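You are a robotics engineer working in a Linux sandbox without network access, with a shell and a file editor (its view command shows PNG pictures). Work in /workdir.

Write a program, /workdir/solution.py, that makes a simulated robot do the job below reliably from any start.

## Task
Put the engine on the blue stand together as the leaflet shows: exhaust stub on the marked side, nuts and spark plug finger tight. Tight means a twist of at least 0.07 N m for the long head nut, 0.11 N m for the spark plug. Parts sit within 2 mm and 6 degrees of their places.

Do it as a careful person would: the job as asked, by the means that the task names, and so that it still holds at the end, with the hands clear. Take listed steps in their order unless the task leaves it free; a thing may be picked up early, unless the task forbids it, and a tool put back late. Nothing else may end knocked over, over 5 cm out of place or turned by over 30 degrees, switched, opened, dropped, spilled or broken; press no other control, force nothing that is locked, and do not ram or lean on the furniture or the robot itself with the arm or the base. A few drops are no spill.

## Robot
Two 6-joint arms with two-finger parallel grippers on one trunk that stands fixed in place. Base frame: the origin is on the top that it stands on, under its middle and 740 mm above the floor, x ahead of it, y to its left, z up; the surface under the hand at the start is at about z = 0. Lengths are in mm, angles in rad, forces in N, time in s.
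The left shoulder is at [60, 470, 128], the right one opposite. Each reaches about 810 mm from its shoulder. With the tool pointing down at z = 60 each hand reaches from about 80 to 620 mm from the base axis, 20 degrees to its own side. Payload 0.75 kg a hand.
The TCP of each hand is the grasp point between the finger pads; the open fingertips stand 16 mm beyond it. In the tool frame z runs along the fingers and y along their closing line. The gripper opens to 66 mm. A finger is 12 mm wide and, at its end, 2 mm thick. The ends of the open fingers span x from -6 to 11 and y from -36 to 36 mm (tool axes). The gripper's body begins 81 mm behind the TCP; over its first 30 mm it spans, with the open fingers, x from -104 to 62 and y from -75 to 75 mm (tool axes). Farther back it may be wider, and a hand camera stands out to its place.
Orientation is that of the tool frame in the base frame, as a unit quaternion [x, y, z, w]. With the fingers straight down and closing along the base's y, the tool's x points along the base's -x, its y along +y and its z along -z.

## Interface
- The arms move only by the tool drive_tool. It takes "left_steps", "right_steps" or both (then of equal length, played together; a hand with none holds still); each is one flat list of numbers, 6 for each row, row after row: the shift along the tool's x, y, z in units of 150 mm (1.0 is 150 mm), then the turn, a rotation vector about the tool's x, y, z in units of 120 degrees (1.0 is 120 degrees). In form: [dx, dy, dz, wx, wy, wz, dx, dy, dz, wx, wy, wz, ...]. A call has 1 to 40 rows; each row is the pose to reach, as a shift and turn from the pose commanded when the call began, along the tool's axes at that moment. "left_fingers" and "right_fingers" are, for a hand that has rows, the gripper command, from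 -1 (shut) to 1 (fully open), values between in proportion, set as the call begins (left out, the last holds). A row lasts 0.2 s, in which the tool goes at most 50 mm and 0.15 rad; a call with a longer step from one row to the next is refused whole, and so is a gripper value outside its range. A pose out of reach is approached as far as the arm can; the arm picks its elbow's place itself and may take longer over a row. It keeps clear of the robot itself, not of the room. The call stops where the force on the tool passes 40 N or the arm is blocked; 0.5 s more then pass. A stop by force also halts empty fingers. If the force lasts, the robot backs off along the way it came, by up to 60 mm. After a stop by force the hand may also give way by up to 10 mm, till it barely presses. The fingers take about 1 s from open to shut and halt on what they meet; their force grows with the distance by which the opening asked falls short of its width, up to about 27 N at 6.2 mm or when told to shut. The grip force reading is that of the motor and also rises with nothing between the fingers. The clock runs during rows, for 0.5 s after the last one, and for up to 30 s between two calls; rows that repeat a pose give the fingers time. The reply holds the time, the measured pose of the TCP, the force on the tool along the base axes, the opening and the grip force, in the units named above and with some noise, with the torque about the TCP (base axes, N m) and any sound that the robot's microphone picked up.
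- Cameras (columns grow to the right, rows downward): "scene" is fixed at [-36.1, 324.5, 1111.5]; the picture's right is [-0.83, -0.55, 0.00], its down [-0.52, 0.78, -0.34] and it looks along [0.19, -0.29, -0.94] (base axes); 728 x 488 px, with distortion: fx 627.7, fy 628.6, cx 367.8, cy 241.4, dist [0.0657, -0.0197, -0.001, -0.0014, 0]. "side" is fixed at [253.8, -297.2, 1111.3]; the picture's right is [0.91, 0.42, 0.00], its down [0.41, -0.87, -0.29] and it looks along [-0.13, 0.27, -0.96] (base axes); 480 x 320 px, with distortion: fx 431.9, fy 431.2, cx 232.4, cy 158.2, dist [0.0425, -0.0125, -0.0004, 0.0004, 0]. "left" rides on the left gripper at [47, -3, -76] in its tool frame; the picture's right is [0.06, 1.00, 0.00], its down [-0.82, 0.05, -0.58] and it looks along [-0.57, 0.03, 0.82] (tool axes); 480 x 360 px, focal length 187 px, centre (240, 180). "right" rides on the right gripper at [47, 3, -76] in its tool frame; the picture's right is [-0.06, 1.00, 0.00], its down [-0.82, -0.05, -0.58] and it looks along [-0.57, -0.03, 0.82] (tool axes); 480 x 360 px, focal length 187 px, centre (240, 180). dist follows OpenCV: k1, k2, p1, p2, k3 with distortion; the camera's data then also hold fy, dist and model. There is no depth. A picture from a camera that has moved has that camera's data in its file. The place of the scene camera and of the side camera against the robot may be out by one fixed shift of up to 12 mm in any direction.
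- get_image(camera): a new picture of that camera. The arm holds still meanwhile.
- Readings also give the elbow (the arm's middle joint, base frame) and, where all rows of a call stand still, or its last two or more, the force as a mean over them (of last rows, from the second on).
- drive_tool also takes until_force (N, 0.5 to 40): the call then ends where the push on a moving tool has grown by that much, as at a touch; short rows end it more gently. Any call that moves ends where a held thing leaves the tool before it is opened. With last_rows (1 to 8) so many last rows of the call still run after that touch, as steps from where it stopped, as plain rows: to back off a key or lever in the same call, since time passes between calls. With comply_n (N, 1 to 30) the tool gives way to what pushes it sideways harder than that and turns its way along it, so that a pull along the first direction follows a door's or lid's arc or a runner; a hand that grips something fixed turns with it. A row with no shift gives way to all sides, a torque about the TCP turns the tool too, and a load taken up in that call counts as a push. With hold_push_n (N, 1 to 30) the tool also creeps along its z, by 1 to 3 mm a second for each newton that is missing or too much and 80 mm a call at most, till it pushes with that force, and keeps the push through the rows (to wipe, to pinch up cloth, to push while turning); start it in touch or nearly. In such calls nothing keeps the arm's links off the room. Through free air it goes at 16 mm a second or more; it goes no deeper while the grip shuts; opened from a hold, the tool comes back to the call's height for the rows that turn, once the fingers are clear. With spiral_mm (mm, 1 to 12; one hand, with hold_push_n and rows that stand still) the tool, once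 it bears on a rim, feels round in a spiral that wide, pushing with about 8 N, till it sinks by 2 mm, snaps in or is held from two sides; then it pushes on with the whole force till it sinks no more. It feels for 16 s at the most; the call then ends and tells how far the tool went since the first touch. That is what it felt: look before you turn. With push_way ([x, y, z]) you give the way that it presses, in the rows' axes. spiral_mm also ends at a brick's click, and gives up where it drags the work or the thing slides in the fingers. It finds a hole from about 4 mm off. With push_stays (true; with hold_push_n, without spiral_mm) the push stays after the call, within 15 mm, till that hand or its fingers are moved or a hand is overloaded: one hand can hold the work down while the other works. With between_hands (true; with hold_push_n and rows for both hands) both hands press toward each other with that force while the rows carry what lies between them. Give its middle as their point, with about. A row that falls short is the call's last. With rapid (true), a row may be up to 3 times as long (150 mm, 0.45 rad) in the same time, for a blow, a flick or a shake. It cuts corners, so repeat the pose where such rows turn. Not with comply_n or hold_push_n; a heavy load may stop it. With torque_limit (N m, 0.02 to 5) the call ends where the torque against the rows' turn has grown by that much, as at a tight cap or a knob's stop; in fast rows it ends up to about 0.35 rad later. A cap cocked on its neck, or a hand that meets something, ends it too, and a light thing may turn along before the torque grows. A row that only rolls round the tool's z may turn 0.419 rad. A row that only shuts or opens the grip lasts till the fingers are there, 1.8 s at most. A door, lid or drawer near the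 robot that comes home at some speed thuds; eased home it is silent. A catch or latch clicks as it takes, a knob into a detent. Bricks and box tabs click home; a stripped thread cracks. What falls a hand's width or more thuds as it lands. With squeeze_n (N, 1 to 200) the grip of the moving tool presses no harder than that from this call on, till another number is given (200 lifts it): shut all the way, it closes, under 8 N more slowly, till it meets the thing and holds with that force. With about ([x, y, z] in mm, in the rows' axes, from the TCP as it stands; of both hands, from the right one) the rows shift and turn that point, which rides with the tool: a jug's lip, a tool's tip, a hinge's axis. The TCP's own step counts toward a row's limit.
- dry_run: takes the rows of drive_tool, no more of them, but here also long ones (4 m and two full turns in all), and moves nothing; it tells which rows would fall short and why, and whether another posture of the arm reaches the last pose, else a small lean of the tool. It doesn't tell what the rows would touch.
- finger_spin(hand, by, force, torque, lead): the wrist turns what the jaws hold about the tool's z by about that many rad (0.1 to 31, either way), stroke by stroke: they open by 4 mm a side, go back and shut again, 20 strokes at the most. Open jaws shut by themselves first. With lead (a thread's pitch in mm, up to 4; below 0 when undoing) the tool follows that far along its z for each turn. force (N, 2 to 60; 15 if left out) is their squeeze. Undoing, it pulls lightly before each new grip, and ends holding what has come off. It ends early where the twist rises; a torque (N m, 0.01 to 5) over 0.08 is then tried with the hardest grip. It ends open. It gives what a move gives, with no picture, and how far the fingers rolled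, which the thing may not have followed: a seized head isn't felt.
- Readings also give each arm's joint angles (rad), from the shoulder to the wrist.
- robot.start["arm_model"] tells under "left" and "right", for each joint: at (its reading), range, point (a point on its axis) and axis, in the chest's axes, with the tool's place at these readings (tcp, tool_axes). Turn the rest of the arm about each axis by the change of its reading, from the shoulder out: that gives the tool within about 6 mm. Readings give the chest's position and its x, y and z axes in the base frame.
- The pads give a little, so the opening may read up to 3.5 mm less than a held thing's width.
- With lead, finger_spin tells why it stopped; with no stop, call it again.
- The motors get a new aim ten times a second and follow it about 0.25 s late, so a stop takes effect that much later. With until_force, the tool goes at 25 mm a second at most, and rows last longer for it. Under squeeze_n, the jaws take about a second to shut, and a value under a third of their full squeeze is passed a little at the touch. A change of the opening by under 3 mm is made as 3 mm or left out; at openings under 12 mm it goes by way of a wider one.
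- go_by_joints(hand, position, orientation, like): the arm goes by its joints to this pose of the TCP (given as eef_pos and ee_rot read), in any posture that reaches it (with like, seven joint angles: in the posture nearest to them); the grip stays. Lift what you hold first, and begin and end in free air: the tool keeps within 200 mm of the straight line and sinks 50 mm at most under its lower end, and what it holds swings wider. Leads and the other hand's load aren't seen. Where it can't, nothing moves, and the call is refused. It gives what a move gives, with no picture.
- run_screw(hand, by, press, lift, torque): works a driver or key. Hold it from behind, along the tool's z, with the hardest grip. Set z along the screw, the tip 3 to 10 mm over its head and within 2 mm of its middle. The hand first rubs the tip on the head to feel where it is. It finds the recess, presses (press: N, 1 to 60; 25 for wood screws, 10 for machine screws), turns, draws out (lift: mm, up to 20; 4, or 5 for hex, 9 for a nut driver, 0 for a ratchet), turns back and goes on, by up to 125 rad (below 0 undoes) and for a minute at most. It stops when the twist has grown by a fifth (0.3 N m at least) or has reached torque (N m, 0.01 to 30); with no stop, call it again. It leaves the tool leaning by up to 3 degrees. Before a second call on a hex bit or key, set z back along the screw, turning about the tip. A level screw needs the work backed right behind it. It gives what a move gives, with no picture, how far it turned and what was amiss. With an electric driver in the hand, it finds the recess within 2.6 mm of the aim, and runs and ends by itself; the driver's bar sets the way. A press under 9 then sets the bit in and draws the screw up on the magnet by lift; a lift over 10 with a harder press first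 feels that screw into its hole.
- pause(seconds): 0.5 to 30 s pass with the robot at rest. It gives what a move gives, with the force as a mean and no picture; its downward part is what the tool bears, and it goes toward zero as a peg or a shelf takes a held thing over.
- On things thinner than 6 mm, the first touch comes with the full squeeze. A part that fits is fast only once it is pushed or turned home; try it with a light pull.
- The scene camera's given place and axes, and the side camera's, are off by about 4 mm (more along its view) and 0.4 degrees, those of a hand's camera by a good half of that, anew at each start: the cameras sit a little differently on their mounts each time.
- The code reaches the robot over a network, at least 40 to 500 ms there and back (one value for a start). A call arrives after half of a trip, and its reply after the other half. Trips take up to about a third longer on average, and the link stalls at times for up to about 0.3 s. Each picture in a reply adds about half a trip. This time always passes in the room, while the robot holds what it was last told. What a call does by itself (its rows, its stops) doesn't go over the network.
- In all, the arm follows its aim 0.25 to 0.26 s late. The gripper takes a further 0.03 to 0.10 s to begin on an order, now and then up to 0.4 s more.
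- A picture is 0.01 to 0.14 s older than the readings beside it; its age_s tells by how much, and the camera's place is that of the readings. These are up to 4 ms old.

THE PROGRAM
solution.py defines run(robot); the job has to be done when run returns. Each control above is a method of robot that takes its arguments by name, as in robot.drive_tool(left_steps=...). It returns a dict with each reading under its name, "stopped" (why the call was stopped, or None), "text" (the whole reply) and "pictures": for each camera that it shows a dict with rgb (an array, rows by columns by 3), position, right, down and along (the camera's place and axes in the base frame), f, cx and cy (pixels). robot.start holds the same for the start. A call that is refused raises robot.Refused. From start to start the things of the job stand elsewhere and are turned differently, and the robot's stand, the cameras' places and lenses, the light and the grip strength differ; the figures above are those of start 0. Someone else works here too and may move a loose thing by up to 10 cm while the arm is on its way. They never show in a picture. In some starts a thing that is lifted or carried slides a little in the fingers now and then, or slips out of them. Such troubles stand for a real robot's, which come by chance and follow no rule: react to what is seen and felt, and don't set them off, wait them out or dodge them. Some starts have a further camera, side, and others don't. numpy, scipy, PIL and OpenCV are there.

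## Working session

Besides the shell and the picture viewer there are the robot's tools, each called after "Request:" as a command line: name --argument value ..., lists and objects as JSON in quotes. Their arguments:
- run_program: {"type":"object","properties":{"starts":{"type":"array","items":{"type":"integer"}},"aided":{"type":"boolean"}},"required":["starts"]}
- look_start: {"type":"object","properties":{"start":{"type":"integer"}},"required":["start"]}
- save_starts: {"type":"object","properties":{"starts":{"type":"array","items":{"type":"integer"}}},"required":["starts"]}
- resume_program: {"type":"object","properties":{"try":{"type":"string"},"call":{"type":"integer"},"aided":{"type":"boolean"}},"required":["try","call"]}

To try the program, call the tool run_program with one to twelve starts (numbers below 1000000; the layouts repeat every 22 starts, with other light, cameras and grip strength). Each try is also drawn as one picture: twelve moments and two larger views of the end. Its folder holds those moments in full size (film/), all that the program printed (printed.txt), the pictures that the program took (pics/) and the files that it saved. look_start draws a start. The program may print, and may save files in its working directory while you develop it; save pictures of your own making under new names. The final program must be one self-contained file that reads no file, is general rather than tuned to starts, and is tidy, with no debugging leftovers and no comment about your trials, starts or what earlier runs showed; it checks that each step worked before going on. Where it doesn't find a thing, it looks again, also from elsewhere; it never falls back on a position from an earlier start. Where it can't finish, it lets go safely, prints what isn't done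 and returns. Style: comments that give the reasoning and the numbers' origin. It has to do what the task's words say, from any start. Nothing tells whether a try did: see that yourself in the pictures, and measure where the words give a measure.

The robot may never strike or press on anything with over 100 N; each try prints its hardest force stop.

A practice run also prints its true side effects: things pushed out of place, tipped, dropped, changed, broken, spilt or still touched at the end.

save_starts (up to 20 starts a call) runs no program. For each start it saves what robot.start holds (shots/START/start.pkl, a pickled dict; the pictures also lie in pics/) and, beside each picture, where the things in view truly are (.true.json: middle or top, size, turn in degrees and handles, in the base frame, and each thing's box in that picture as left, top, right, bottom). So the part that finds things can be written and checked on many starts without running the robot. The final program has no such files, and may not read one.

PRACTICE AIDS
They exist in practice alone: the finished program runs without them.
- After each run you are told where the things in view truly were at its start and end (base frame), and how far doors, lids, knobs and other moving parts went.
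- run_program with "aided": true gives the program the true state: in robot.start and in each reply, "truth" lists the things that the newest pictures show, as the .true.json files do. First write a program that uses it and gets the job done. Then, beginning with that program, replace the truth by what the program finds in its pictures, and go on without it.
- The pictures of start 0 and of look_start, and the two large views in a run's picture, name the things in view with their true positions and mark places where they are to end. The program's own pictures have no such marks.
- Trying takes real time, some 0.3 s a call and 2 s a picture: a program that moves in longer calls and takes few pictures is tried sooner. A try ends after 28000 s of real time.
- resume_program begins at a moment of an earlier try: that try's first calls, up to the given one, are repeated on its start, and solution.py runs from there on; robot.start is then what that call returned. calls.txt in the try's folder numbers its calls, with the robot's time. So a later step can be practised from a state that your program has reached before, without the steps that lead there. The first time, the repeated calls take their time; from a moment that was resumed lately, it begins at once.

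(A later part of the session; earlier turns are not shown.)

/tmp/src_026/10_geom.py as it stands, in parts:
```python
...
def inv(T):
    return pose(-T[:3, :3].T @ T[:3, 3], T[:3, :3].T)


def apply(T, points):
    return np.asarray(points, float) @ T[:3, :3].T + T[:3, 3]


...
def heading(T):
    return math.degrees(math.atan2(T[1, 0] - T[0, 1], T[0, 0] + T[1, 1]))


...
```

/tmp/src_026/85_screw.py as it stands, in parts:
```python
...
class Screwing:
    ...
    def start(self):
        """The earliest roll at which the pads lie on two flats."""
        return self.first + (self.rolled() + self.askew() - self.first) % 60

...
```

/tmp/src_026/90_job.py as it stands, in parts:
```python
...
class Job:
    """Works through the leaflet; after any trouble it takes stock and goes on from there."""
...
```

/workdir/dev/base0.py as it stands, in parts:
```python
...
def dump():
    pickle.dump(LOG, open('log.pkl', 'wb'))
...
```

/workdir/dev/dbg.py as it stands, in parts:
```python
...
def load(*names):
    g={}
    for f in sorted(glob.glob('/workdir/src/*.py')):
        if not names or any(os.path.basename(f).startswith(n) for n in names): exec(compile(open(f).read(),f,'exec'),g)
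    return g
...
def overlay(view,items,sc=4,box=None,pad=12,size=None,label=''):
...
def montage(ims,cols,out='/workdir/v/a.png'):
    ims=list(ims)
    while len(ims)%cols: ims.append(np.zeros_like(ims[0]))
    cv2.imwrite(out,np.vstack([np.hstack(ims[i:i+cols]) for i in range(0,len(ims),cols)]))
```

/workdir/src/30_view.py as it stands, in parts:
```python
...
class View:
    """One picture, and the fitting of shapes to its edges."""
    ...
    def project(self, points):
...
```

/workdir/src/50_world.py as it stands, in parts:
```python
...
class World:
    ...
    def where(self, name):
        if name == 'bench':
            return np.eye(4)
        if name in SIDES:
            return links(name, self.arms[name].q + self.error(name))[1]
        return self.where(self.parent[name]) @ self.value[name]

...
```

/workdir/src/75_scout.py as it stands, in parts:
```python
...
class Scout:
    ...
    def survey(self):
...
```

```bash
cd /workdir; cat src/80_fit.py src/85_screw.py
```

```text
# ------------------------------------------------------------------ putting a part on

def landmarks(world):
    return ['crankcase'] + [name for name in ('cylinder', 'head') if world.parent.get(name) == 'crankcase']


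class Fitting:
    """Brings one part from where it waits to its seat."""

    def __init__(self, plan):
        self.plan, self.name, self.grip, self.part = plan, plan.name, plan.grip, plan.seat.kind
        self.hand, self.arm, self.world = plan.hand, plan.hand.arm, plan.hand.world
        # The pins of the board stand about 5 mm into the parts.
        self.origin = Seat(self.part, self.world.parent[self.name], self.world.value[self.name], 30, 5, 0)
        self.loose = self.name if self.origin.base == 'bench' else self.origin.base
        self.pinch, self.unseen = self.grip.width, 0

    def grasp(self):
        return self.world.where(self.name) @ self.plan.hold

    def spy(self, mm):
        """Find the waiting part, and first what it lies on, which may have been nudged by mm."""
        world, hand, load = self.world, self.hand, self.world.carried_by(self.loose)
        world.loosen(self.loose, spread((mm, mm, 0), (0, 0, mm)))
        hand.snap()
        if hand.see(self.loose, load) < .4:
            world.loosen(self.loose, spread((6, 6, 0), (0, 0, 5)))
            if hand.see(self.loose, load, least=.45) < .45:
                raise Lost(self.loose)
        if self.name != self.loose:
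            # A small part is too few pixels to be called missing here; the fingers will tell.
            hand.see(self.name)

    def take(self):
        world, hand, grip = self.world, self.hand, self.grip
        self.arm.fingers(grip.width + grip.spare)
        # At 80 mm the fingers pass over whatever may have been pushed here since the last look.
        hand.go(shift(0, 0, 80) @ self.grasp())
        self.spy(1.5)
        hand.slide(shift(0, 0, 20) @ self.grasp())
        self.spy(.3)
        for _ in range(5):
            # The last 7 mm go along the fingers; by then all joints move the way that they end.
            goal = self.grasp()
            path = [shift(0, 0, h) @ goal @ shift(0, 0, -7) for h in (8, 5, 2)] + [goal @ shift(0, 0, -d) for d in (7, 5, 3, 1.5, 0)]
            hand.follow(path, **({'until_force': 8, 'free': False} if self.name == 'head' else {}))
            self.spy(1.5)
            miss = apply(inv(self.grasp()) @ hand.tool(), grip.pad) - grip.pad
            print('take miss', miss)
            if (abs(miss) < (2.2, 2.5, 1.8)).all():
                break
            hand.slide(hand.tool() @ shift(0, 0, -7), free=False)
            hand.lift(12)
            self.spy(1)
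        else:
            raise Trouble(f'the fingers did not get round the {self.part}')
        self.arm.fingers(0)
        self.pinch = self.arm.width
        if not self.held():
            raise Lost(self.name)
        # The pads give, so the opening reads up to 3.5 mm less than the part's width.
        if not -3.5 < self.pinch - grip.width < 3:
            raise Trouble(f'the fingers shut to {self.pinch} mm, which is not the {self.part}')
        world.follow()
        world.hand_over(self.name, hand.side, spread(1.2, 2))
        hand.look(self.name)

    def held(self):
        return self.arm.width > self.grip.width / 3

    def frame(self):
        return self.world.where(self.plan.seat.base) @ self.plan.place

    def offset(self):
        """The part's pose in the frame of its place."""
        return inv(self.frame()) @ self.world.where(self.name)

    def height(self):
        return self.offset()[2, 3]

    def goal(self, height=0.):
        """The tool's pose that holds the part so far over its seat."""
        return self.frame() @ shift(0, 0, height) @ inv(self.world.value[self.name])

    def look(self):
        """See the seat's base, then the part; gives the part's share."""
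        base = self.plan.seat.base
        self.hand.look(*(landmarks(self.world) if base == 'crankcase' else ()))
        if base not in ('crankcase', 'bench'):
            self.hand.see(base, [name for name in self.world.carried_by(base) if name != self.name])
        return self.hand.see(self.name)

    def watch(self, mm=.3, degrees=1.5):
        """Follow the held part, which may have moved so much in the fingers, or slid much farther."""
        if not self.held():
            raise Lost(self.name)
        self.world.loosen(self.name, spread(mm, degrees))
        if (share := self.look()) < .45:
            self.world.loosen(self.name, spread((3, 3, 4), 8))
            share = max(share, self.hand.see(self.name))
        # In one pose it may just be lit badly.
        self.unseen = self.unseen + 1 if share < .4 else 0
        if self.unseen > 3:
            raise Trouble(f'the {self.part} does not show between the fingers')

    def replan(self):
        """After a slide in the fingers, the planned pose of the tool may be out of reach or collide."""
        hold = inv(self.world.value[self.name])
        if max(np.divide(gap(hold @ shift(*self.grip.pad), self.plan.hold @ shift(*self.grip.pad)), (3.5, 6))) < 1:
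            return False
        plans = Planner(self.hand, self.name, self.plan.seat, self.grip).onward(hold)
        plan = max(plans, key=lambda plan: plan.merit, default=None)
        print('replan', untwist(inv(self.plan.hold) @ hold) / spread(1, 1), plan and plan.drop)
        if plan is None:
            raise Trouble(f'the {self.part} has slid too far in the fingers')
        self.plan = plan
        return True

    def carry(self):
        self.hand.lift(40)
        self.watch(.4, 2)
        if self.origin.base == 'bench' and abs(self.arm.width - self.pinch) > 1.5:
            raise Trouble(f'the {self.part} is slipping')
        self.replan()
        for _ in range(3):
            self.hand.go(self.goal(self.plan.seat.hover))
            self.watch(1, 3)
            if not self.replan():
                break

    def wiggle(self, height, radius):
        """Go round twice while pressing on, which frees the joints and lets the chamfers guide the part."""
        ring = [shift(radius * math.cos(a), radius * math.sin(a)) for a in np.arange(16) * math.pi / 4]
        self.hand.follow([way @ self.goal(height) for way in ring + [np.eye(4)]], free=False)
        self.watch(.5, 3)
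        print('wiggle', self.offset()[:3, 3], lean(self.offset()), self.arm.force)

    def set_on(self):
        """Bring the part down through the seat's entry."""
        hand, entry, press = self.hand, self.plan.seat.entry, self.grip.press
        # The studs' chamfers are 2 mm long.
        inside = entry - np.clip(entry - self.plan.drop - 1.5, 2.3, 3.2)
        for _ in range(5):
            hand.slide(self.goal(entry + 12), free=False)
            hand.sink(self.goal(entry), (10, 7, 4.5))
            self.watch()
            print('over', self.offset()[:3, 3] - (0, 0, entry), lean(self.offset()))
            hand.sink(self.goal(entry), (3.5, 2.5, 1.6, .9, .2, -.5, -1.2, -2, -3, -4.5, -6), free=False)
            self.watch(.5, 3)
            print('after', self.offset()[:3, 3] - (0, 0, entry), lean(self.offset()), self.arm.force)
            for depth, radius in ((3 + press / 2, 1.2), (press, 2.2)):
                if self.height() > inside:
                    self.wiggle(entry - depth, radius)
            if self.height() <= inside:
                return
        raise Trouble(f'the {self.part} did not go on')

    def lower(self):
        """Down the studs, 30 mm between looks; what sticks on the way is wiggled."""
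        drop, stalls = self.plan.drop, 0
        while (height := self.height()) > drop + 1.5 and stalls < 3:
            aim = max(drop, height - 30)
            self.hand.sink(self.goal(), np.linspace(height, aim, 2 + int((height - aim) / 5))[1:], free=False, until_force=14)
            self.watch()
            print('lower', aim, self.offset()[:3, 3], lean(self.offset()), self.arm.force)
            if self.height() > height - 1.5:
                # A light part that sits on its stud finds the rest of the way best by itself.
                if self.origin.base != 'bench' or self.height() < drop + 3:
                    return
                stalls += 1
                self.wiggle(self.height() - self.grip.press, .8 * stalls)

    def let_go(self):
        """Open and rise clear; gives how well the part showed in its place meanwhile."""
        world, hand, seat = self.world, self.hand, self.plan.seat
        rise = hand.tool()[2, 3] + seat.hover - self.height()
        self.arm.fingers(self.grip.width + self.grip.spare)
        world.put(self.name, seat.base, shift(0, 0, seat.loose) @ self.plan.place, spread((.5, .5, 1.5), (1, 1, 4 if seat.loose else 1)))
        share = self.look()
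        print('let go', self.offset()[:3, 3], lean(self.offset()))
        hand.slide(hand.tool() @ shift(0, 0, -7), free=False)
        hand.lift(max(10, rise - hand.tool()[2, 3]))
        return max(share, self.look())

    def check(self, share):
        """See that the part lies in its place, if need be from where it shows best."""
        world, hand = self.world, self.hand
        if share < .5:
            for q in hand.best_views(self.name)[:2]:
                hand.travel(q)
                if (share := self.look()) > .45:
                    break
        if share < .35:
            world.loosen(self.name, spread((1, 1, 6), (6, 6, 2)))
            share = hand.see(self.name)
        print('clear', self.offset()[:3, 3], lean(self.offset()), share)
        if share < .35 or math.dist(self.offset()[:3, 3], (0, 0, self.plan.seat.loose)) > 2.5:
            raise Lost(self.name)

    def put_back(self):
        """Set the part down where it was taken from."""
        if math.hypot(*self.offset()[:2, 3]) < 10:
            self.hand.lift(max(1, self.plan.seat.hover - self.height()), free=False)
        self.plan = dataclasses.replace(self.plan, seat=self.origin, place=self.origin.place, drop=0)
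        self.hand.go(self.goal(self.origin.hover))
        try:
            self.set_on()
        finally:
            self.let_go()
            self.world.loosen(self.name, spread((2, 2, 0), (0, 0, 3)))

    def run(self):
        self.take()
        try:
            self.carry()
            self.set_on()
            self.lower()
        except Trouble:
            if not self.held():
                raise Lost(self.name) from None
            self.put_back()
            raise
        self.check(self.let_go())


# ------------------------------------------------------------------ screwing

@dataclasses.dataclass
class Thread:
    spot: float       # the height on the part that the fingertips come down to
    opening: float    # leaves 3.5 mm a side round the hexagon's corners
    pitch: float
    tight: float      # N m, from the task
    square: float     # the heading, from the tool's, at which the jaws shut narrowest on it


THREADS = {'nut': Thread(5, 20, 1., .07, 30), 'plug': Thread(23.5, 31, 1.25, .11, 0)}


class Screwing:
    """Turns a nut or the plug, which stands on its thread, by strokes of the last joint."""

    def __init__(self, world, hands, name, seat):
        self.world, self.name, self.seat, self.thread = world, name, seat, THREADS[seat.kind]
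        stances = [stance for hand in hands for stance in self.stances(hand)]
        if not stances:
            raise Trouble(f'no hand can turn the {seat.kind}')
        _, self.hand, self.slant, self.first, self.last = max(stances, key=lambda stance: stance[0])
        self.arm = self.hand.arm

    def height(self):
        return (inv(self.world.where('crankcase') @ self.seat.place) @ self.world.where(self.name))[2, 3]

    def reading(self, hand, slant, rolled, rise=0., pad=0.):
        """Joint readings with the fingertips beside the part, pad mm off the tool's axis along its x."""
        spot = shift(*apply(self.world.where(self.name), (0, 0, self.thread.spot + rise))) @ slant @ DOWN
        sign = SIDES[hand.side]
        spot = spot @ turn('z', rolled - sign * hand.reading(spot @ shift(0, 0, -16))[5])
        return np.r_[hand.reading(spot @ shift(-pad, 0, -16))[:5], sign * rolled]

    def stances(self, hand):
        """Merit, hand, slant of the tool and range of the roll, for the least slants that are in reach.

        Near the robot the shoulder can't swing in far enough, so the tool has to lean.
        """
        room, found = hand.room(self.thread.opening, skip=[self.name, *SIDES]), []
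        rolls = np.arange(-170, 171, 10)
        for degrees, way in [(0, 0), *itertools.product(range(2, 25, 2), range(0, 360, 45))]:
            slant = turn('z', way) @ turn('y', degrees) @ turn('z', -way)
            ends = [self.reading(hand, slant, 0, rise) for rise in (-self.height(), 25)]
            if min(map(slack, ends)) < .7 or ends[1][2] < 32:
                continue
            free = [min(room.at(np.r_[q[:5], SIDES[hand.side] * r]) - due for q, due in zip(ends, (0, 8))) > 0 for r in rolls]
            spans = [[r for r, _ in span] for clear, span in itertools.groupby(zip(rolls, free), lambda f: f[1]) if clear]
            span = max(spans, key=len, default=[0])
            if span[-1] - span[0] >= 110:
                merit = (span[-1] - span[0]) / 100 - degrees / 6 + min(2., (ends[0][2] - 25) / 15) + hand.away() / 2
                found.append((merit, hand, slant, span[0], span[-1]))
            if len(found) > 12:
                break
        return found

    def rolled(self):
        return SIDES[self.hand.side] * self.arm.q[5]

    def askew(self):
        """The roll that would lay the pads on two flats."""
        return wrap(self.thread.square - heading(inv(self.hand.tool() @ DOWN) @ self.world.where(self.name)), 60)

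    def start(self):
        """The earliest roll at which the pads lie on two flats."""
        return self.first + (self.rolled() + self.askew() - self.first) % 60

    def look(self, degrees=5.):
        self.world.loosen(self.name, spread((.1, .1, .3), (.4, .4, degrees)))
        if self.hand.look(*landmarks(self.world), self.name)[-1] < .48:
            self.world.loosen(self.name, spread((.5, .5, 2), (2, 2, 20)))
            if self.hand.see(self.name) < .4:
                raise Lost(self.name)

    def come(self, rise, pad=0.):
        q = self.reading(self.hand, self.slant, self.rolled() + self.askew(), rise, pad)
        self.arm.drive(paced(self.hand.side, [self.arm.q, q], 4, 4))

    def centre(self, pad=0.):
        """Turning on the spot keeps the hand's place only roughly, and the part sinks as it turns."""
        for _ in range(3):
            miss = apply(inv(self.hand.tool()) @ self.world.where(self.name), (0, 0, self.thread.spot)) - (pad, 0, 16)
            print('   centre', miss, 'askew %.1f height %.2f' % (self.askew(), self.height()))
            if (abs(miss) < (2, 2, 2)).all() and abs(self.askew()) < 6:
                return
            self.come(0, pad)
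            self.look(0)

    def stroke(self):
        """One stroke; gives whether the twist ended it."""
        self.arm.fingers(0, relax=True)
        # The stop comes a quarter of a second late, so go slowly where the seat may be near.
        pace = 23 if self.height() > 1.5 else 10
        got = self.arm.roll(self.last - self.rolled(), pace, torque_limit=self.thread.tight + .04)
        stopped = bool(self.arm.stopped) or -self.arm.twist > self.thread.tight + .07
        print('   stroke %.0f twist %.2f width %.1f' % (got, self.arm.twist, self.arm.width), stopped)
        self.arm.fingers(self.thread.opening)
        self.world.nudge(self.name, spread((0, 0, -got / 360 * self.thread.pitch), (0, 0, -got)))
        return stopped

    def tighten(self):
        """Turn on in small steps, measuring the twist; gives it, less the wrist's own friction."""
        # With the hexagon in the middle of the pads, both of them bear on a corner.
        self.centre(pad=3.5)
        self.arm.roll(-8)
        idle = np.mean([self.step(2) for _ in range(4)])
        self.arm.fingers(0, relax=True)
        twists = []
        while len(twists) < 4 or len(twists) < 12 and np.mean(twists[-4:]) < 1.7 * self.thread.tight:
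            twists.append(self.step(2) - idle)
        print('   tighten idle %.3f' % idle, np.array(twists), self.arm.width)
        self.arm.fingers(self.thread.opening)
        self.world.nudge(self.name, spread(0, (0, 0, -len(twists))))
        return np.mean(twists[-4:])

    def step(self, degrees):
        self.arm.roll(degrees)
        return -self.arm.twist

    def run(self):
        self.arm.fingers(self.thread.opening)
        self.hand.travel(self.reading(self.hand, self.slant, self.first + 30, 35))
        self.look(8)
        self.arm.roll(self.start() - self.rolled())
        self.come(22)
        self.look(0)
        self.come(0)
        self.look(0)
        low = jammed = 0
        for _ in range(30):
            self.centre()
            stopped = self.stroke()
            if stopped:
                self.look(20)
            self.arm.roll(self.start() - self.rolled())
            self.look()
            # Weak fingers may slip before the stop's twist is reached; then the part just stays low.
            low += self.height() < .4
            if stopped or low > 2:
                twist = self.tighten()
                self.look(10)
                print('   twist %.3f height %.2f' % (twist, self.height()))
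                jammed += twist > 1.25 * self.thread.tight
                if jammed and self.height() < 2 and twist > 1.25 * self.thread.tight:
                    self.come(35)
                    return
                if jammed > 1 or low > 7:
                    break
        raise Trouble(f'the {self.seat.kind} did not come tight')
```

```bash
cd /workdir; cat src/90_job.py dev/hooks.py dev/full.py dev/build.py dev/off2.py dev/show.py dev/z1.py dev/plans.py
```

```text
# ------------------------------------------------------------------ the job

class Job:
    """Works through the leaflet; after any trouble it takes stock and goes on from there."""

    def __init__(self, robot):
        self.robot = robot
        self.world = World({side: Arm(robot, side) for side in SIDES})
        self.hands = {side: Hand(self.world, side) for side in SIDES}
        self.scout = Scout(robot, self.world, self.hands)
        self.calibrated, self.fitted, self.tight = set(), {}, set()

    def use(self, hand):
        """Clear the other arm away; with both at home, check that nothing has been moved."""
        if any(other.away() for other in self.hands.values() if other is not hand):
            self.scout.compare(self.scout.overview())

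    def calibrate(self, hand):
        self.use(hand)
        self.scout.calibrate(hand)
        self.calibrated.add(hand.side)

    def fit(self, seat):
        world = self.world
        waiting = [name for name in world.things() if kind(name) == seat.kind and world.parent[name] != 'crankcase']
        plans = (plan for hand in self.hands.values() for name in waiting for grip in GRIPS[seat.kind]
                 for plan in Planner(hand, name, seat, grip).plans())
        plan = max(plans, key=lambda plan: plan.merit, default=None)
        if plan is None:
            raise Trouble(f'no hand reaches both the {seat.kind} and its place')
        print('plan', plan.name, plan.hand.side, 'drop %.1f merit %.2f tilt %.0f' % (plan.drop, plan.merit, math.degrees(math.asin(plan.hold[2, 0]))))
        self.use(plan.hand)
        Fitting(plan).run()
        self.fitted[seat] = plan.name

    def screw(self, seat):
        screwing = Screwing(self.world, self.hands.values(), self.fitted[seat], seat)
        print('stance', screwing.hand.side, round(lean(screwing.slant)), screwing.first, screwing.last)
        self.use(screwing.hand)
        screwing.run()
        self.tight.add(seat)

    def tasks(self):
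        """What is still to do, in order: words, action, and what it acts on."""
        for name in STANDING:
            if not self.world.known(name):
                yield f'find the {name}', self.scout.search, name
        for side, hand in self.hands.items():
            if side not in self.calibrated:
                yield f'look at the engine with the {side} hand', self.calibrate, hand
        for step in STEPS:
            yield from ((f'put on a {seat.kind}', self.fit, seat) for seat in step if seat not in self.fitted)
            yield from ((f'tighten a {seat.kind}', self.screw, seat) for seat in step if seat.kind in THREADS and seat not in self.tight)

    def take_stock(self, trouble):
        if isinstance(trouble, Lost):
            self.world.forget(trouble.name)
            self.fitted = {seat: name for seat, name in self.fitted.items() if name != trouble.name}
        for hand in self.hands.values():
            if hand.away():
                hand.arm.fingers(max(20, hand.arm.width + 8))
                for name in self.world.carried_by(hand.side):
                    self.world.forget(name)
                hand.back_off()

    def work(self):
        failures = collections.Counter()
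        while task := next(self.tasks(), None):
            words, action, what = task
            try:
                action(what)
            except (Trouble, self.robot.Refused) as trouble:
                print(f'Could not {words}: {trouble}.')
                self.take_stock(trouble)
                failures[what] += 1
                if failures[what] > 3:
                    break


def run(robot):
    job = Job(robot)
    job.scout.survey()
    job.work()
    for hand in job.hands.values():
        with contextlib.suppress(Trouble, robot.Refused):
            hand.go_home()
    left = [words for words, _, _ in job.tasks()]
    print('Not done: ' + '; '.join(left) + '.' if left else 'The engine is together.')


# ---- development hooks
import pickle, resource, os, time, traceback, zlib
np.set_printoptions(suppress=True, linewidth=220, precision=2)
T0 = time.time()
CAP = 4200


class Tap:
    def __init__(s, robot, calls=0):
        s._r, s.start, s.Refused, s.calls, s.t, s.log = robot, robot.start, robot.Refused, calls, 0, []

    def __getattr__(s, name):
        f = getattr(s._r, name)
        def g(**kw):
            if time.time() - T0 > CAP:
                raise KeyboardInterrupt
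            r = f(**kw)
            s.calls += 1
            s.t = r.get('time_s', s.t)
            s.log.append((s.calls, name, kw, {k: v for k, v in r.items() if k != 'pictures'}))
            if r.get('stopped') or any(w in r['text'] for w in ('sound', 'reach', 'hear', 'thud', 'click', 'crack')):
                print('   #%d %s:' % (s.calls, name), {k: v for k, v in kw.items() if 'steps' not in k}, r.get('stopped'), '|', ' '.join(l for l in r['text'].split('\n') if not l.startswith(('left_', 'right_', 'chest', 'stopped', 'time_s')) and 'joints allow' not in l)[:400])
            return r
        return g


def state(job_or_world):
    w = getattr(job_or_world, 'world', job_or_world)
    return dict(parent=dict(w.parent), value={k: v.copy() for k, v in w.value.items()}, slot=dict(w.slot), cov=w.cov.copy(), last_q=dict(w.last_q),
                arms={s: {k: (v.copy() if hasattr(v, 'copy') else v) for k, v in vars(a).items() if k not in ('robot', 'reply')} for s, a in w.arms.items()})


def restore(w, st):
    for k in ('parent', 'value', 'slot', 'cov', 'last_q'):
        setattr(w, k, st[k])
    for s, a in w.arms.items():
        vars(a).update(st['arms'][s])


TAP = [None]
LOOKS = []
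def flush_looks():
    with open('looks.pkl', 'ab') as f:
        while LOOKS:
            f.write(pickle.dumps(LOOKS.pop(0)))

_see = World.see
def see(self, view, camera, name, others=(), **kw):
    before = inv(self.where(camera)) @ self.where(name)
    if not LOOKS or getattr(view, 'rec', None) is not LOOKS[-1]:
        flush_looks()
        st = state(self); st['cov'] = st['cov'].astype(np.float32)
        view.call = getattr(view, 'call', TAP[0].calls)
        view.rec = dict(call=view.call, sum=int(view.rgb.sum()), camera=camera, before=st, focal=view.focal, centre=view.centre, dist=view.dist, seen=[])
        LOOKS.append(view.rec)
    share = _see(self, view, camera, name, others, **kw)
    after = inv(self.where(camera)) @ self.where(name)
    view.rec['seen'].append((name, list(others), share))
    view.rec['after'] = {k: v.copy() for k, v in self.value.items()}, dict(self.parent)
    if name not in SIDES or share < .6:
        d = untwist(inv(before) @ after) / spread(1, 1)
        print('   #%d see %s %s%s %.2f moved %s' % (TAP[0].calls, camera[0], name, '+' * bool(others), share, d))
    return share
World.see = see

_drive = Arm.drive
def drive(self, rows, *a, **kw):
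    q0 = self.q
    r = _drive(self, rows, *a, **kw)
    A, B, C = (links(self.side, q)[1] for q in (q0, rows[-1], self.q))
    print('   #%d t%.0f %s n%d by %s miss %s dq %s F %s' % (TAP[0].calls, TAP[0].t, self.side[0], len(rows), B[:3, 3] - A[:3, 3], C[:3, 3] - B[:3, 3], self.q - rows[-1], self.force))
    return r
Arm.drive = drive

_fingers = Arm.fingers
def fingers(self, width, *a, **kw):
    A = links(self.side, self.q)[1]
    r = _fingers(self, width, *a, **kw)
    print('   #%d t%.0f %s fingers %.1f -> %.1f force %.1f moved %s' % (TAP[0].calls, TAP[0].t, self.side[0], width, self.width, self.reply[self.side + '_grasp_force'], links(self.side, self.q)[1][:3, 3] - A[:3, 3]))
    return r
Arm.fingers = fingers


SEATS = [seat for step in STEPS for seat in step]


def mark(job, label):
    print('== mark', label, 'call', TAP[0].calls, 't', TAP[0].t, 'real %.0f cpu %.0f' % (time.time() - T0, time.process_time()), time.strftime('%H:%M:%S'), flush=True)
    own = dict(calibrated=job.calibrated, fitted={SEATS.index(s): n for s, n in job.fitted.items()}, tight=[SEATS.index(s) for s in job.tight], shares=job.scout.shares, fixed=job.scout.fixed)
    st = state(job); st['cov'] = st['cov'].astype(np.float64)
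    pickle.dump(dict(state=st, calls=TAP[0].calls, own=own, homes={s: h.home for s, h in job.hands.items()},
                     pictures={s: TAP[0].start['pictures'][s] for s in SIDES}), open('mark_%04d.pkl' % TAP[0].calls, 'wb'))
    pickle.dump(TAP[0].log, open('calls.pkl', 'wb'))


def resumed(robot, blob):
    import base64
    m = pickle.loads(zlib.decompress(base64.b64decode(blob)))
    TAP[0].calls = m['calls']
    robot.start = dict(m['base'], pictures=m['pictures'])
    job = Job(robot)
    restore(job.world, m['state'])
    own = m['own']
    job.calibrated, job.fitted, job.tight = own['calibrated'], {SEATS[k]: n for k, n in own['fitted'].items()}, {SEATS[k] for k in own['tight']}
    job.scout.shares, job.scout.fixed = own['shares'], own['fixed']
    for s, h in job.hands.items():
        h.home = m['homes'][s]
    return job


def marked(name):
    f = getattr(Job, name)
    def g(self, what):
        mark(self, '%s %s' % (name, '%s %d' % (what.kind, SEATS.index(what)) if isinstance(what, Seat) else getattr(what, 'side', what)))
        return f(self, what)
    setattr(Job, name, g)
for _name in ('fit', 'screw', 'calibrate'):
    marked(_name)


def wrapped(main):
    def run(robot):
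        TAP[0] = Tap(robot)
        try:
            main(TAP[0])
        except BaseException:
            print(traceback.format_exc())
        print('calls', TAP[0].calls, 'robot s', TAP[0].t, 'real s %.0f' % (time.time() - T0), 'cpu %.0f' % time.process_time(), 'rss', resource.getrusage(0).ru_maxrss // 1024)
        flush_looks()
        pickle.dump(TAP[0].log, open('calls.pkl', 'wb'))
    return run
_run = run
_stock = Job.take_stock
def take_stock(self, trouble):
    print('== trouble', repr(trouble), 'call', TAP[0].calls, ''.join(traceback.format_tb(trouble.__traceback__)[-3:]))
    for c in ['scene'] + [s for s, h in self.hands.items() if h.away()]:
        TAP[0].get_image(camera=c)
    return _stock(self, trouble)
Job.take_stock = take_stock
if 'BLOB' in globals():
    _Job = Job
    def main(robot):
        global Job
        job = resumed(robot, BLOB)
        job.scout.survey = lambda: None
        Job = lambda robot: job
        _run(robot)
    run = wrapped(main)
else:
    run = wrapped(_run)
"""build.py [final | exp.py [mark.pkl]]"""
import sys,glob,pickle,zlib,base64
src=''.join(open(f).read() for f in sorted(glob.glob('/workdir/src/*.py')))
if sys.argv[1]!='final':
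    src+=open('/workdir/dev/hooks.py').read()
    if len(sys.argv)>2:
        m=pickle.load(open(sys.argv[2],'rb')); b=pickle.load(open('/workdir/shots/0/start.pkl','rb')); b.pop('pictures'); m['base']=b
        src+='\nBLOB=%r\n'%base64.b64encode(zlib.compress(pickle.dumps(m))).decode()
        print('resume at call',m['calls'])
    src+='\n'+open(sys.argv[1]).read()
open('/workdir/solution.py','w').write(src)
compile(src,'solution.py','exec')
# blind run through the whole flow: every look succeeds (or fails at random), parts are where believed
from off import *
import off,random
g=off.g; random.seed(int(sys.argv[2]) if len(sys.argv)>2 else 0); P=float(sys.argv[3]) if len(sys.argv)>3 else 0
real=g['World'].see
def see(self,view,camera,name,others=(),**kw):
    if g['TAP'][0].calls==0: return real(self,view,camera,name,others,**kw)
    return .1 if random.random()<P and g["TAP"][0].calls>30 and name not in STANDING else .8
g['World'].see=see
F=g['Fitting']; take=F.take; CUR=[0]
def t(self): CUR[0]=self.grip.width-1; return take(self)
F.take=t
dt=Fake.drive_tool
def drive_tool(s,**kw):
    for h in SIDES:
        if kw.get(h+'_fingers')==-1: kw[h+'_fingers']=CUR[0]/33-1
    r=dt(s,**kw) if not any(h+'_steps' in kw and not np.reshape(kw[h+'_steps'],(-1,6))[:,:5].any() and np.any(kw[h+'_steps']) for h in SIDES) else roll(s,**kw)
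    return r
def roll(s,**kw):
    for h in SIDES:
        if h+'_steps' in kw:
            a=kw[h+'_steps'][-1]*120; s.cmd[h]=s.cmd[h]@turn('z',a); T=links(h,joints(h,s.cmd[h])+np.array([0,.7,.5,0,0,0]))[1]
            s.r[h+'_eef_pos']=T[:3,3]; s.r[h+'_ee_rot']=Rotation.from_matrix(T[:3,:3]).as_quat()
    return dict(s.r,text='')
Fake.drive_tool=drive_tool
g['Screwing'].tighten=lambda self:(self.centre(pad=3.5),.2)[1]
os.makedirs('/tmp/off',exist_ok=True); os.chdir('/tmp/off'); g['run'](Fake(int(sys.argv[1])))
"""show.py run call call ... : overlays of the looks"""
from dbg import *
globals().update(load('1','2','3','4','5'))
def world_of(rec,after=True):
    class R: start=pickle.load(open('/workdir/shots/0/start.pkl','rb'))
    W=World({s:Arm(R,s) for s in SIDES}); st=rec['before']
    for k in('parent','value','slot','last_q'): setattr(W,k,dict(st[k]))
    W.cov=st['cov'].astype(float)
    for s,a in W.arms.items(): vars(a).update(st['arms'][s])
    if after: W.value,W.parent=map(dict,rec['after'])
    return W
def view_of(rec):
    return View(dict(rgb=cv2.imdecode(rec['png'],1) if 'png' in rec else rgb_of(rec),f=rec['focal'][0],fy=rec['focal'][1],cx=rec['centre'][0]+.5,cy=rec['centre'][1]+.5,dist=rec['dist'],position=[0,0,0],right=[1,0,0],down=[0,1,0],along=[0,0,1]))
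def rgb_of(rec):
    cam=rec['camera'].split()[0]
    fs=sorted(glob.glob('%s/pics/*_%s.png'%(rec['dir'],cam)),key=lambda f:int(os.path.basename(f).split('_')[0]))
    for f in sorted(fs,key=lambda f:abs(int(os.path.basename(f).split('_')[0])-rec['call'])):
        if f not in SUMS: SUMS[f]=int(cv2.imread(f).sum())
        if SUMS[f]==rec['sum']: return cv2.imread(f)[:,:,::-1].copy()
    return np.full((360,480,3),100,np.uint8)
SUMS={}
def looks(run):
    d=glob.glob("/workdir/runs/%03d_*%s"%(int(str(run).split("/")[0]),"start"+run.split("/")[1] if "/" in str(run) else ""))[0]; f=open(d+'/looks.pkl','rb'); out=[]
    while True:
        try: r=pickle.load(f)
        except EOFError: return out
        if isinstance(r,list): return r
        r['dir']=d; out.append(r)
if __name__=='__main__':
    L=looks(sys.argv[1]); ims=[]; box=eval(os.environ.get('BOX','(140,40,340,240)')); size=int(os.environ.get('SZ',480)); raw=os.environ.get('RAW')
    for rec in L:
        if len(sys.argv)==2 or str(rec['call']) in sys.argv[2:]:
            W=world_of(rec); v=view_of(rec); c=rec['camera']
            items=[(W.shape(n,o),inv(W.where(c))@W.where(n),W.covers(c,[n]+o)) for n,o,s in rec['seen'] if W.parent.get(n,1)]
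            lab='%d '%rec['call']+' '.join('%s %.2f'%(n[:5],s) for n,o,s in rec['seen'][1:])
            if raw!='only': ims.append(overlay(v,items,box=box,size=size,label=lab))
            if raw: ims.append(overlay(v,[],box=box,size=size,label=lab))
    montage(ims,min(len(ims),1920//size))
from show import *
import json
ims=[]
for k in range(22):
    st=pickle.load(open('/workdir/shots/%d/start.pkl'%k,'rb'))
    f=glob.glob('/workdir/shots/%d/pics/*scene.true.json'%k)[0]; tr=json.load(open(f))
    if k==0: print(json.dumps(tr)[:1500])
    things=tr if isinstance(tr,list) else tr.get('things',tr)
    best=None
    eng=[t for t in things if 'crank' in t['name'] or 'engine' in t['name']][0]
    p=np.array(eng.get('middle',eng.get('top')),float); p[2]=90
    for c,pic in st['pictures'].items():
        v=View(pic); d=v.place[:3,3]-p; X=apply(inv(v.place),[p]); uv=v.project(X)[0]
        if X[0,2]>0 and (uv>10).all() and (uv<v.size-10).all():
            sc=-d[0]/np.linalg.norm(d)
            if best is None or sc>best[0]: best=(sc,c,v,uv,X[0,2])
    sc,c,v,uv,z=best; h=110*v.focal[0]/z
    ims.append(overlay(v,[],box=(uv[0]-h,uv[1]-h,uv[0]+h,uv[1]+h),size=240,label='%d %s %.2f'%(k,c,sc)))
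montage(ims,8)
from dbg import *
import time,io,contextlib
globals().update(load())
for i in map(int,sys.argv[1:]):
    class R: start=pickle.load(open(f'/workdir/shots/{i}/start.pkl','rb'))
    t0=time.process_time()
    with contextlib.redirect_stdout(io.StringIO()):
        job=Job(R); job.scout.survey()
    W=job.world; line='%2d '%i+' '.join('MISSING '+n for n in STANDING if not W.known(n))
    for step in STEPS:
        for seat in step:
            waiting=[n for n in W.things() if kind(n)==seat.kind and W.parent[n]!='crankcase']
            P=max((p for h in job.hands.values() for n in waiting for g in GRIPS[seat.kind] for p in Planner(h,n,seat,g).plans()),key=lambda p:p.merit,default=None)
            if P is None: line+=' |%s NONE'%seat.kind[:6]; n=waiting[0]; W.put(n,'crankcase',seat.place,spread(1,1)); job.fitted[seat]=n; continue
            line+=' |%s %s %.1f t%.0f d%.0f'%(seat.kind[:1],P.hand.side[0],P.merit,math.degrees(math.asin(P.hold[2,0])),P.drop)
            W.put(P.name,'crankcase',shift(0,0,seat.loose)@P.place,spread(1,1)); job.fitted[seat]=P.name
        for seat in step:
            if seat.kind in THREADS:
                try:
                    s=Screwing(W,job.hands.values(),job.fitted[seat],seat); line+=' |S %s %.0f %d'%(s.hand.side[0],lean(s.slant),s.last-s.first)
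                except Trouble: line+=' |S NONE'
                W.put(job.fitted[seat],'crankcase',seat.place,spread(1,1))
    print(line,'%.0fs'%(time.process_time()-t0),flush=True)
```

```bash
cd /workdir; sed -i "s/eng.get('middle',eng.get('top'))/eng['centre']/; /if k==0: print/d" dev/z1.py; cd dev; python3 z1.py; cat ../shots/0/pics/*scene.true.json | python3 -c "
import json,sys
t=json.load(sys.stdin)
for x in (t if isinstance(t,list) else t['things']): print(x)" | cut -c1-260; cat dbg.py off.py
```

```text
{'name': 'dowel sleeve', 'centre': [44.0, -169.0, 20.0], 'size': [10.0, 10.0, 15.0], 'yaw': -70.0, 'tilt': 0, 'foot_top_z': [12.0, 27.0], 'box': [479, 211, 485, 219]}
{'name': 'dowel sleeve', 'centre': [61.0, -216.0, 20.0], 'size': [10.0, 10.0, 15.0], 'yaw': -70.0, 'tilt': 0, 'foot_top_z': [12.0, 27.0], 'box': [483, 188, 490, 195]}
{'name': 'base gasket', 'centre': [99.0, 252.0, 22.0], 'size': [64.0, 64.0, 1.0], 'yaw': -100.0, 'tilt': 0, 'foot_top_z': [21.0, 22.0], 'box': [304, 365, 355, 416]}
{'name': 'cylinder', 'centre': [280.0, 133.0, 39.0], 'size': [70.0, 102.0, 78.0], 'yaw': -79.0, 'tilt': 0, 'foot_top_z': [0.0, 78.0], 'box': [248, 241, 313, 300]}
{'name': 'head gasket', 'centre': [80.0, 149.0, 22.0], 'size': [64.0, 64.0, 1.0], 'yaw': -100.0, 'tilt': 0, 'foot_top_z': [21.0, 22.0], 'box': [348, 322, 396, 370]}
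{'name': 'cylinder head', 'centre': [206.0, 376.0, 11.0], 'size': [70.0, 92.0, 22.0], 'yaw': -98.0, 'tilt': 0, 'foot_top_z': [0.0, 22.0], 'box': [204, 387, 267, 451]}
{'name': 'head washer', 'centre': [91.0, -152.0, 22.0], 'size': [14.0, 14.0, 2.0], 'yaw': -70.0, 'tilt': 0, 'foot_top_z': [21.0, 23.0], 'box': [452, 205, 460, 212]}
{'name': 'head washer', 'centre': [108.0, -199.0, 22.0], 'size': [14.0, 14.0, 2.0], 'yaw': -70.0, 'tilt': 0, 'foot_top_z': [21.0, 23.0], 'box': [458, 181, 465, 189]}
{'name': 'head washer', 'centre': [125.0, -246.0, 22.0], 'size': [14.0, 14.0, 2.0], 'yaw': -70.0, 'tilt': 0, 'foot_top_z': [21.0, 23.0], 'box': [462, 159, 470, 166]}
{'name': 'head washer', 'centre': [141.0, -293.0, 22.0], 'size': [14.0, 14.0, 2.0], 'yaw': -70.0, 'tilt': 0, 'foot_top_z': [21.0, 23.0], 'box': [467, 137, 475, 143]}
{'name': 'long head nut', 'centre': [138.0, -135.0, 22.0], 'size': [11.0, 13.0, 19.0], 'yaw': -70.0, 'tilt': 0, 'foot_top_z': [12.0, 31.0], 'box': [426, 198, 433, 208]}
{'name': 'long head nut', 'centre': [155.0, -182.0, 22.0], 'size': [11.0, 13.0, 19.0], 'yaw': -70.0, 'tilt': 0, 'foot_top_z': [12.0, 31.0], 'box': [432, 175, 439, 185]}
{'name': 'long head nut', 'centre': [172.0, -229.0, 22.0], 'size': [11.0, 13.0, 19.0], 'yaw': -70.0, 'tilt': 0, 'foot_top_z': [12.0, 31.0], 'box': [437, 152, 444, 162]}
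{'name': 'long head nut', 'centre': [188.0, -277.0, 22.0], 'size': [11.0, 13.0, 19.0], 'yaw': -70.0, 'tilt': 0, 'foot_top_z': [12.0, 31.0], 'box': [442, 129, 450, 140]}
{'name': 'spark plug', 'centre': [89.0, -296.0, 52.0], 'size': [24.0, 21.0, 72.0], 'yaw': -70.0, 'tilt': 0, 'foot_top_z': [16.0, 88.0], 'box': [490, 134, 503, 155]}
{'name': 'engine leaflet', 'centre': [512.0, 214.0, 133.0], 'size': [420.0, 193.0, 265.0], 'yaw': -86.0, 'tilt': 0, 'foot_top_z': [0.0, 265.0], 'box': [-10, 64, 263, 376]}
import pickle,glob,os,sys
def load(*names):
    g={}
    for f in sorted(glob.glob('/workdir/src/*.py')):
        if not names or any(os.path.basename(f).startswith(n) for n in names): exec(compile(open(f).read(),f,'exec'),g)
    return g
import numpy as np,cv2
def overlay(view,items,sc=4,box=None,pad=12,size=None,label=''):
    pts=[view.sight(s,T,c)[1] for s,T,c in items]
    al=np.vstack(pts) if len(pts) and sum(map(len,pts)) else np.array([[150,0],[330,200]])
    if box is None:
        lo,hi=al.min(0)-pad,al.max(0)+pad; c=(lo+hi)/2; h=(hi-lo).max()/2
        box=(c[0]-h,c[1]-h,c[0]+h,c[1]+h)
    if size: sc=size/(box[2]-box[0])
    M=np.array([[sc,0,-box[0]*sc],[0,sc,-box[1]*sc]],float)
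    im=cv2.warpAffine(np.ascontiguousarray(view.rgb[:,:,::-1]),M,(int(round((box[2]-box[0])*sc)),int(round((box[3]-box[1])*sc))),flags=cv2.INTER_CUBIC)
    for k,p in enumerate(pts):
        for u in p@M[:,:2].T+M[:,2]: cv2.circle(im,(int(u[0]*16),int(u[1]*16)),14,[(0,0,255),(0,255,0),(255,255,0),(255,0,255)][k%4],-1,cv2.LINE_AA,4)
    cv2.putText(im,str(label),(4,16),0,.5,(0,255,255),1,cv2.LINE_AA)
    return im
def montage(ims,cols,out='/workdir/v/a.png'):
    ims=list(ims)
    while len(ims)%cols: ims.append(np.zeros_like(ims[0]))
    cv2.imwrite(out,np.vstack([np.hstack(ims[i:i+cols]) for i in range(0,len(ims),cols)]))
# a perfect arm without pictures, to shake out slips in the code
from dbg import *
import time
g={}; exec(open('/workdir/solution.py').read(),g); globals().update({k:v for k,v in g.items() if not k.startswith('__')})
class Fake:
    class Refused(Exception): pass
    def __init__(s,i):
        s.start=pickle.load(open(f'/workdir/shots/{i}/start.pkl','rb')); s.r={k:v for k,v in s.start.items() if k!='pictures'}
        s.cmd={h:links(h,joints(h,pose(s.r[h+'_eef_pos'],Rotation.from_quat(s.r[h+'_ee_rot']).as_matrix()))-np.array([0,.7,.5,0,0,0]))[1] for h in SIDES}
    def get_image(s,camera):
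        p=dict(s.start['pictures'][camera]); p['rgb']=p['rgb']*0+100
        return dict(pictures={camera:p},text='',stopped=None)
    def drive_tool(s,**kw):
        for h in SIDES:
            if h+'_steps' in kw:
                rows=np.reshape(kw[h+'_steps'],(-1,6))*spread(150,120); last=np.eye(4)
                for r in rows:
                    d,a=gap(last,twist(r)); assert d<50 and a<8.5,(d,a); last=twist(r)
                s.cmd[h]=s.cmd[h]@last; T=links(h,joints(h,s.cmd[h])+np.array([0,.7,.5,0,0,0]))[1]
                s.r[h+'_eef_pos']=T[:3,3]; s.r[h+'_ee_rot']=Rotation.from_matrix(T[:3,:3]).as_quat()
            if h+'_fingers' in kw: s.r[h+'_grip_width']=33*(kw[h+'_fingers']+1)
        return dict(s.r,text='')
if __name__=='__main__':
    os.makedirs('/tmp/off',exist_ok=True); os.chdir('/tmp/off'); run(Fake(int(sys.argv[1])))
```

View /workdir/v/a.png

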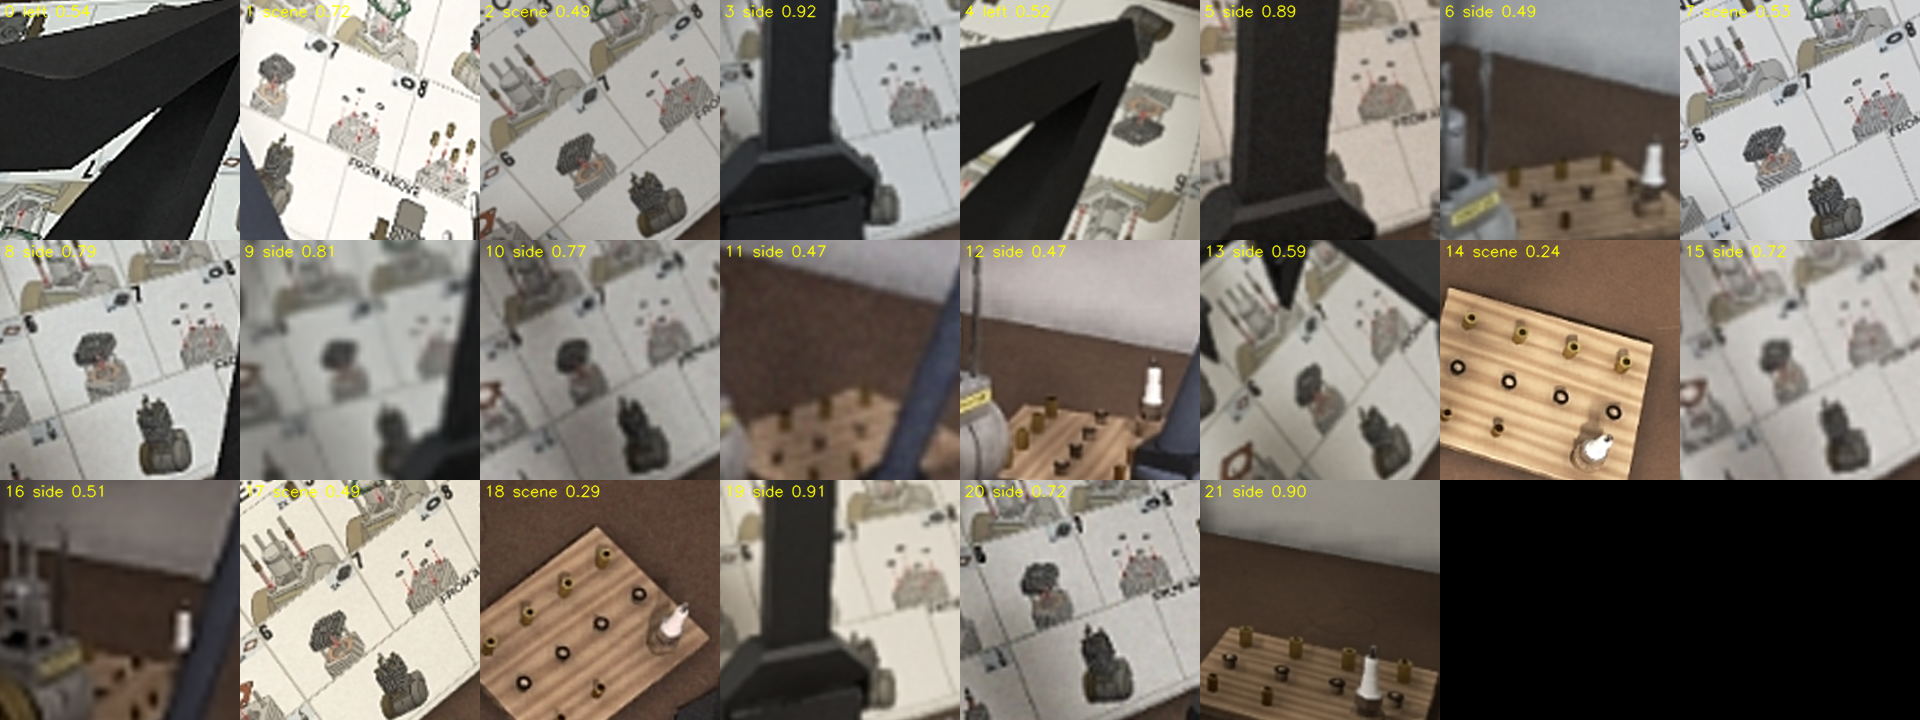

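```bash
cd /workdir/dev; cat > z1.py <<'EOF'
from dbg import *
import io,contextlib
globals().update(load())
ims=[]; ENG={}
for k in range(22):
    class R: start=pickle.load(open('/workdir/shots/%d/start.pkl'%k,'rb'))
    with contextlib.redirect_stdout(io.StringIO()):
        job=Job(R); job.scout.survey()
    W=job.world; E=W.where('crankcase'); p=apply(E,(0,0,-25)); best={}
    ENG[k]=dict(parent=W.parent,value=W.value,slot=W.slot,cov=W.cov,shares=job.scout.shares)
    for c,pic in R.start['pictures'].items():
        v=View(pic); P=W.where(c+' camera'); d=P[:3,3]-p; X=apply(inv(P),[p]); uv=v.project(X)[0]
        if X[0,2]>0 and (uv>10).all() and (uv<v.size-10).all():
            for s in(-1,1):
                sc=s*(d@E[:3,0])/np.linalg.norm(d)
                if s not in best or sc>best[s][0]: best[s]=(sc,c,v,uv,X[0,2])
    sc,c,v,uv,z=best[-1]; h=90*v.focal[0]/z
    ims.append(overlay(v,[],box=(uv[0]-h,uv[1]-h,uv[0]+h,uv[1]+h),size=240,label='%d %s %.2f yaw%.0f'%(k,c,sc,heading(E))))
pickle.dump(ENG,open('/tmp/surveys.pkl','wb'))
montage(ims,8)
EOF
time python3 z1.py
```

```text
Still running in the background as job /tmp/bash_jobs.1000/1d51ab5e3ffb (pid 6298).
```

View /workdir/v/a.png

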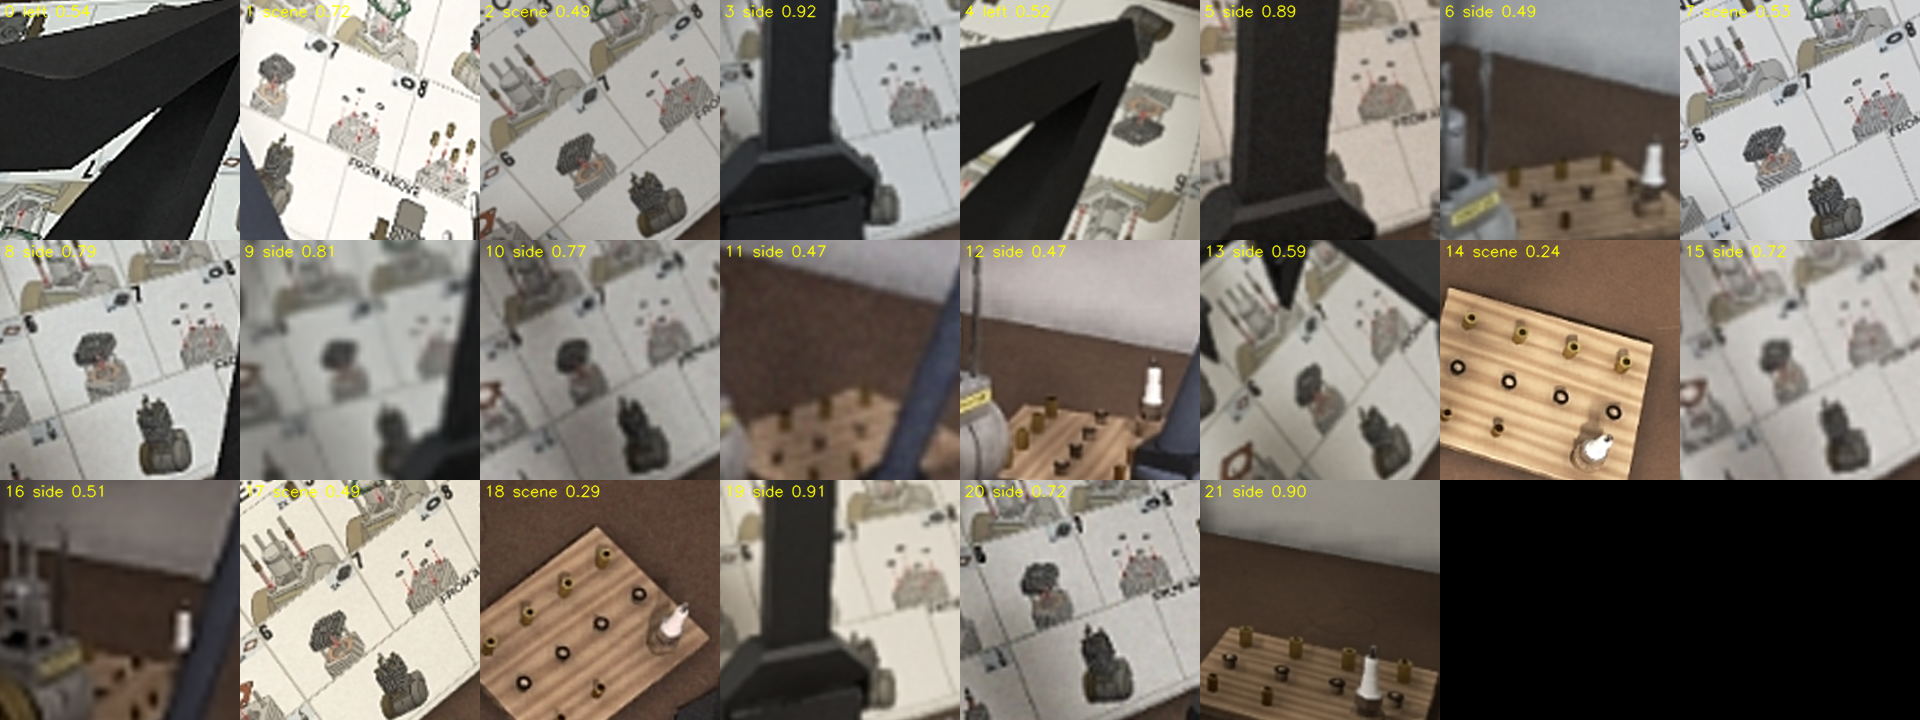

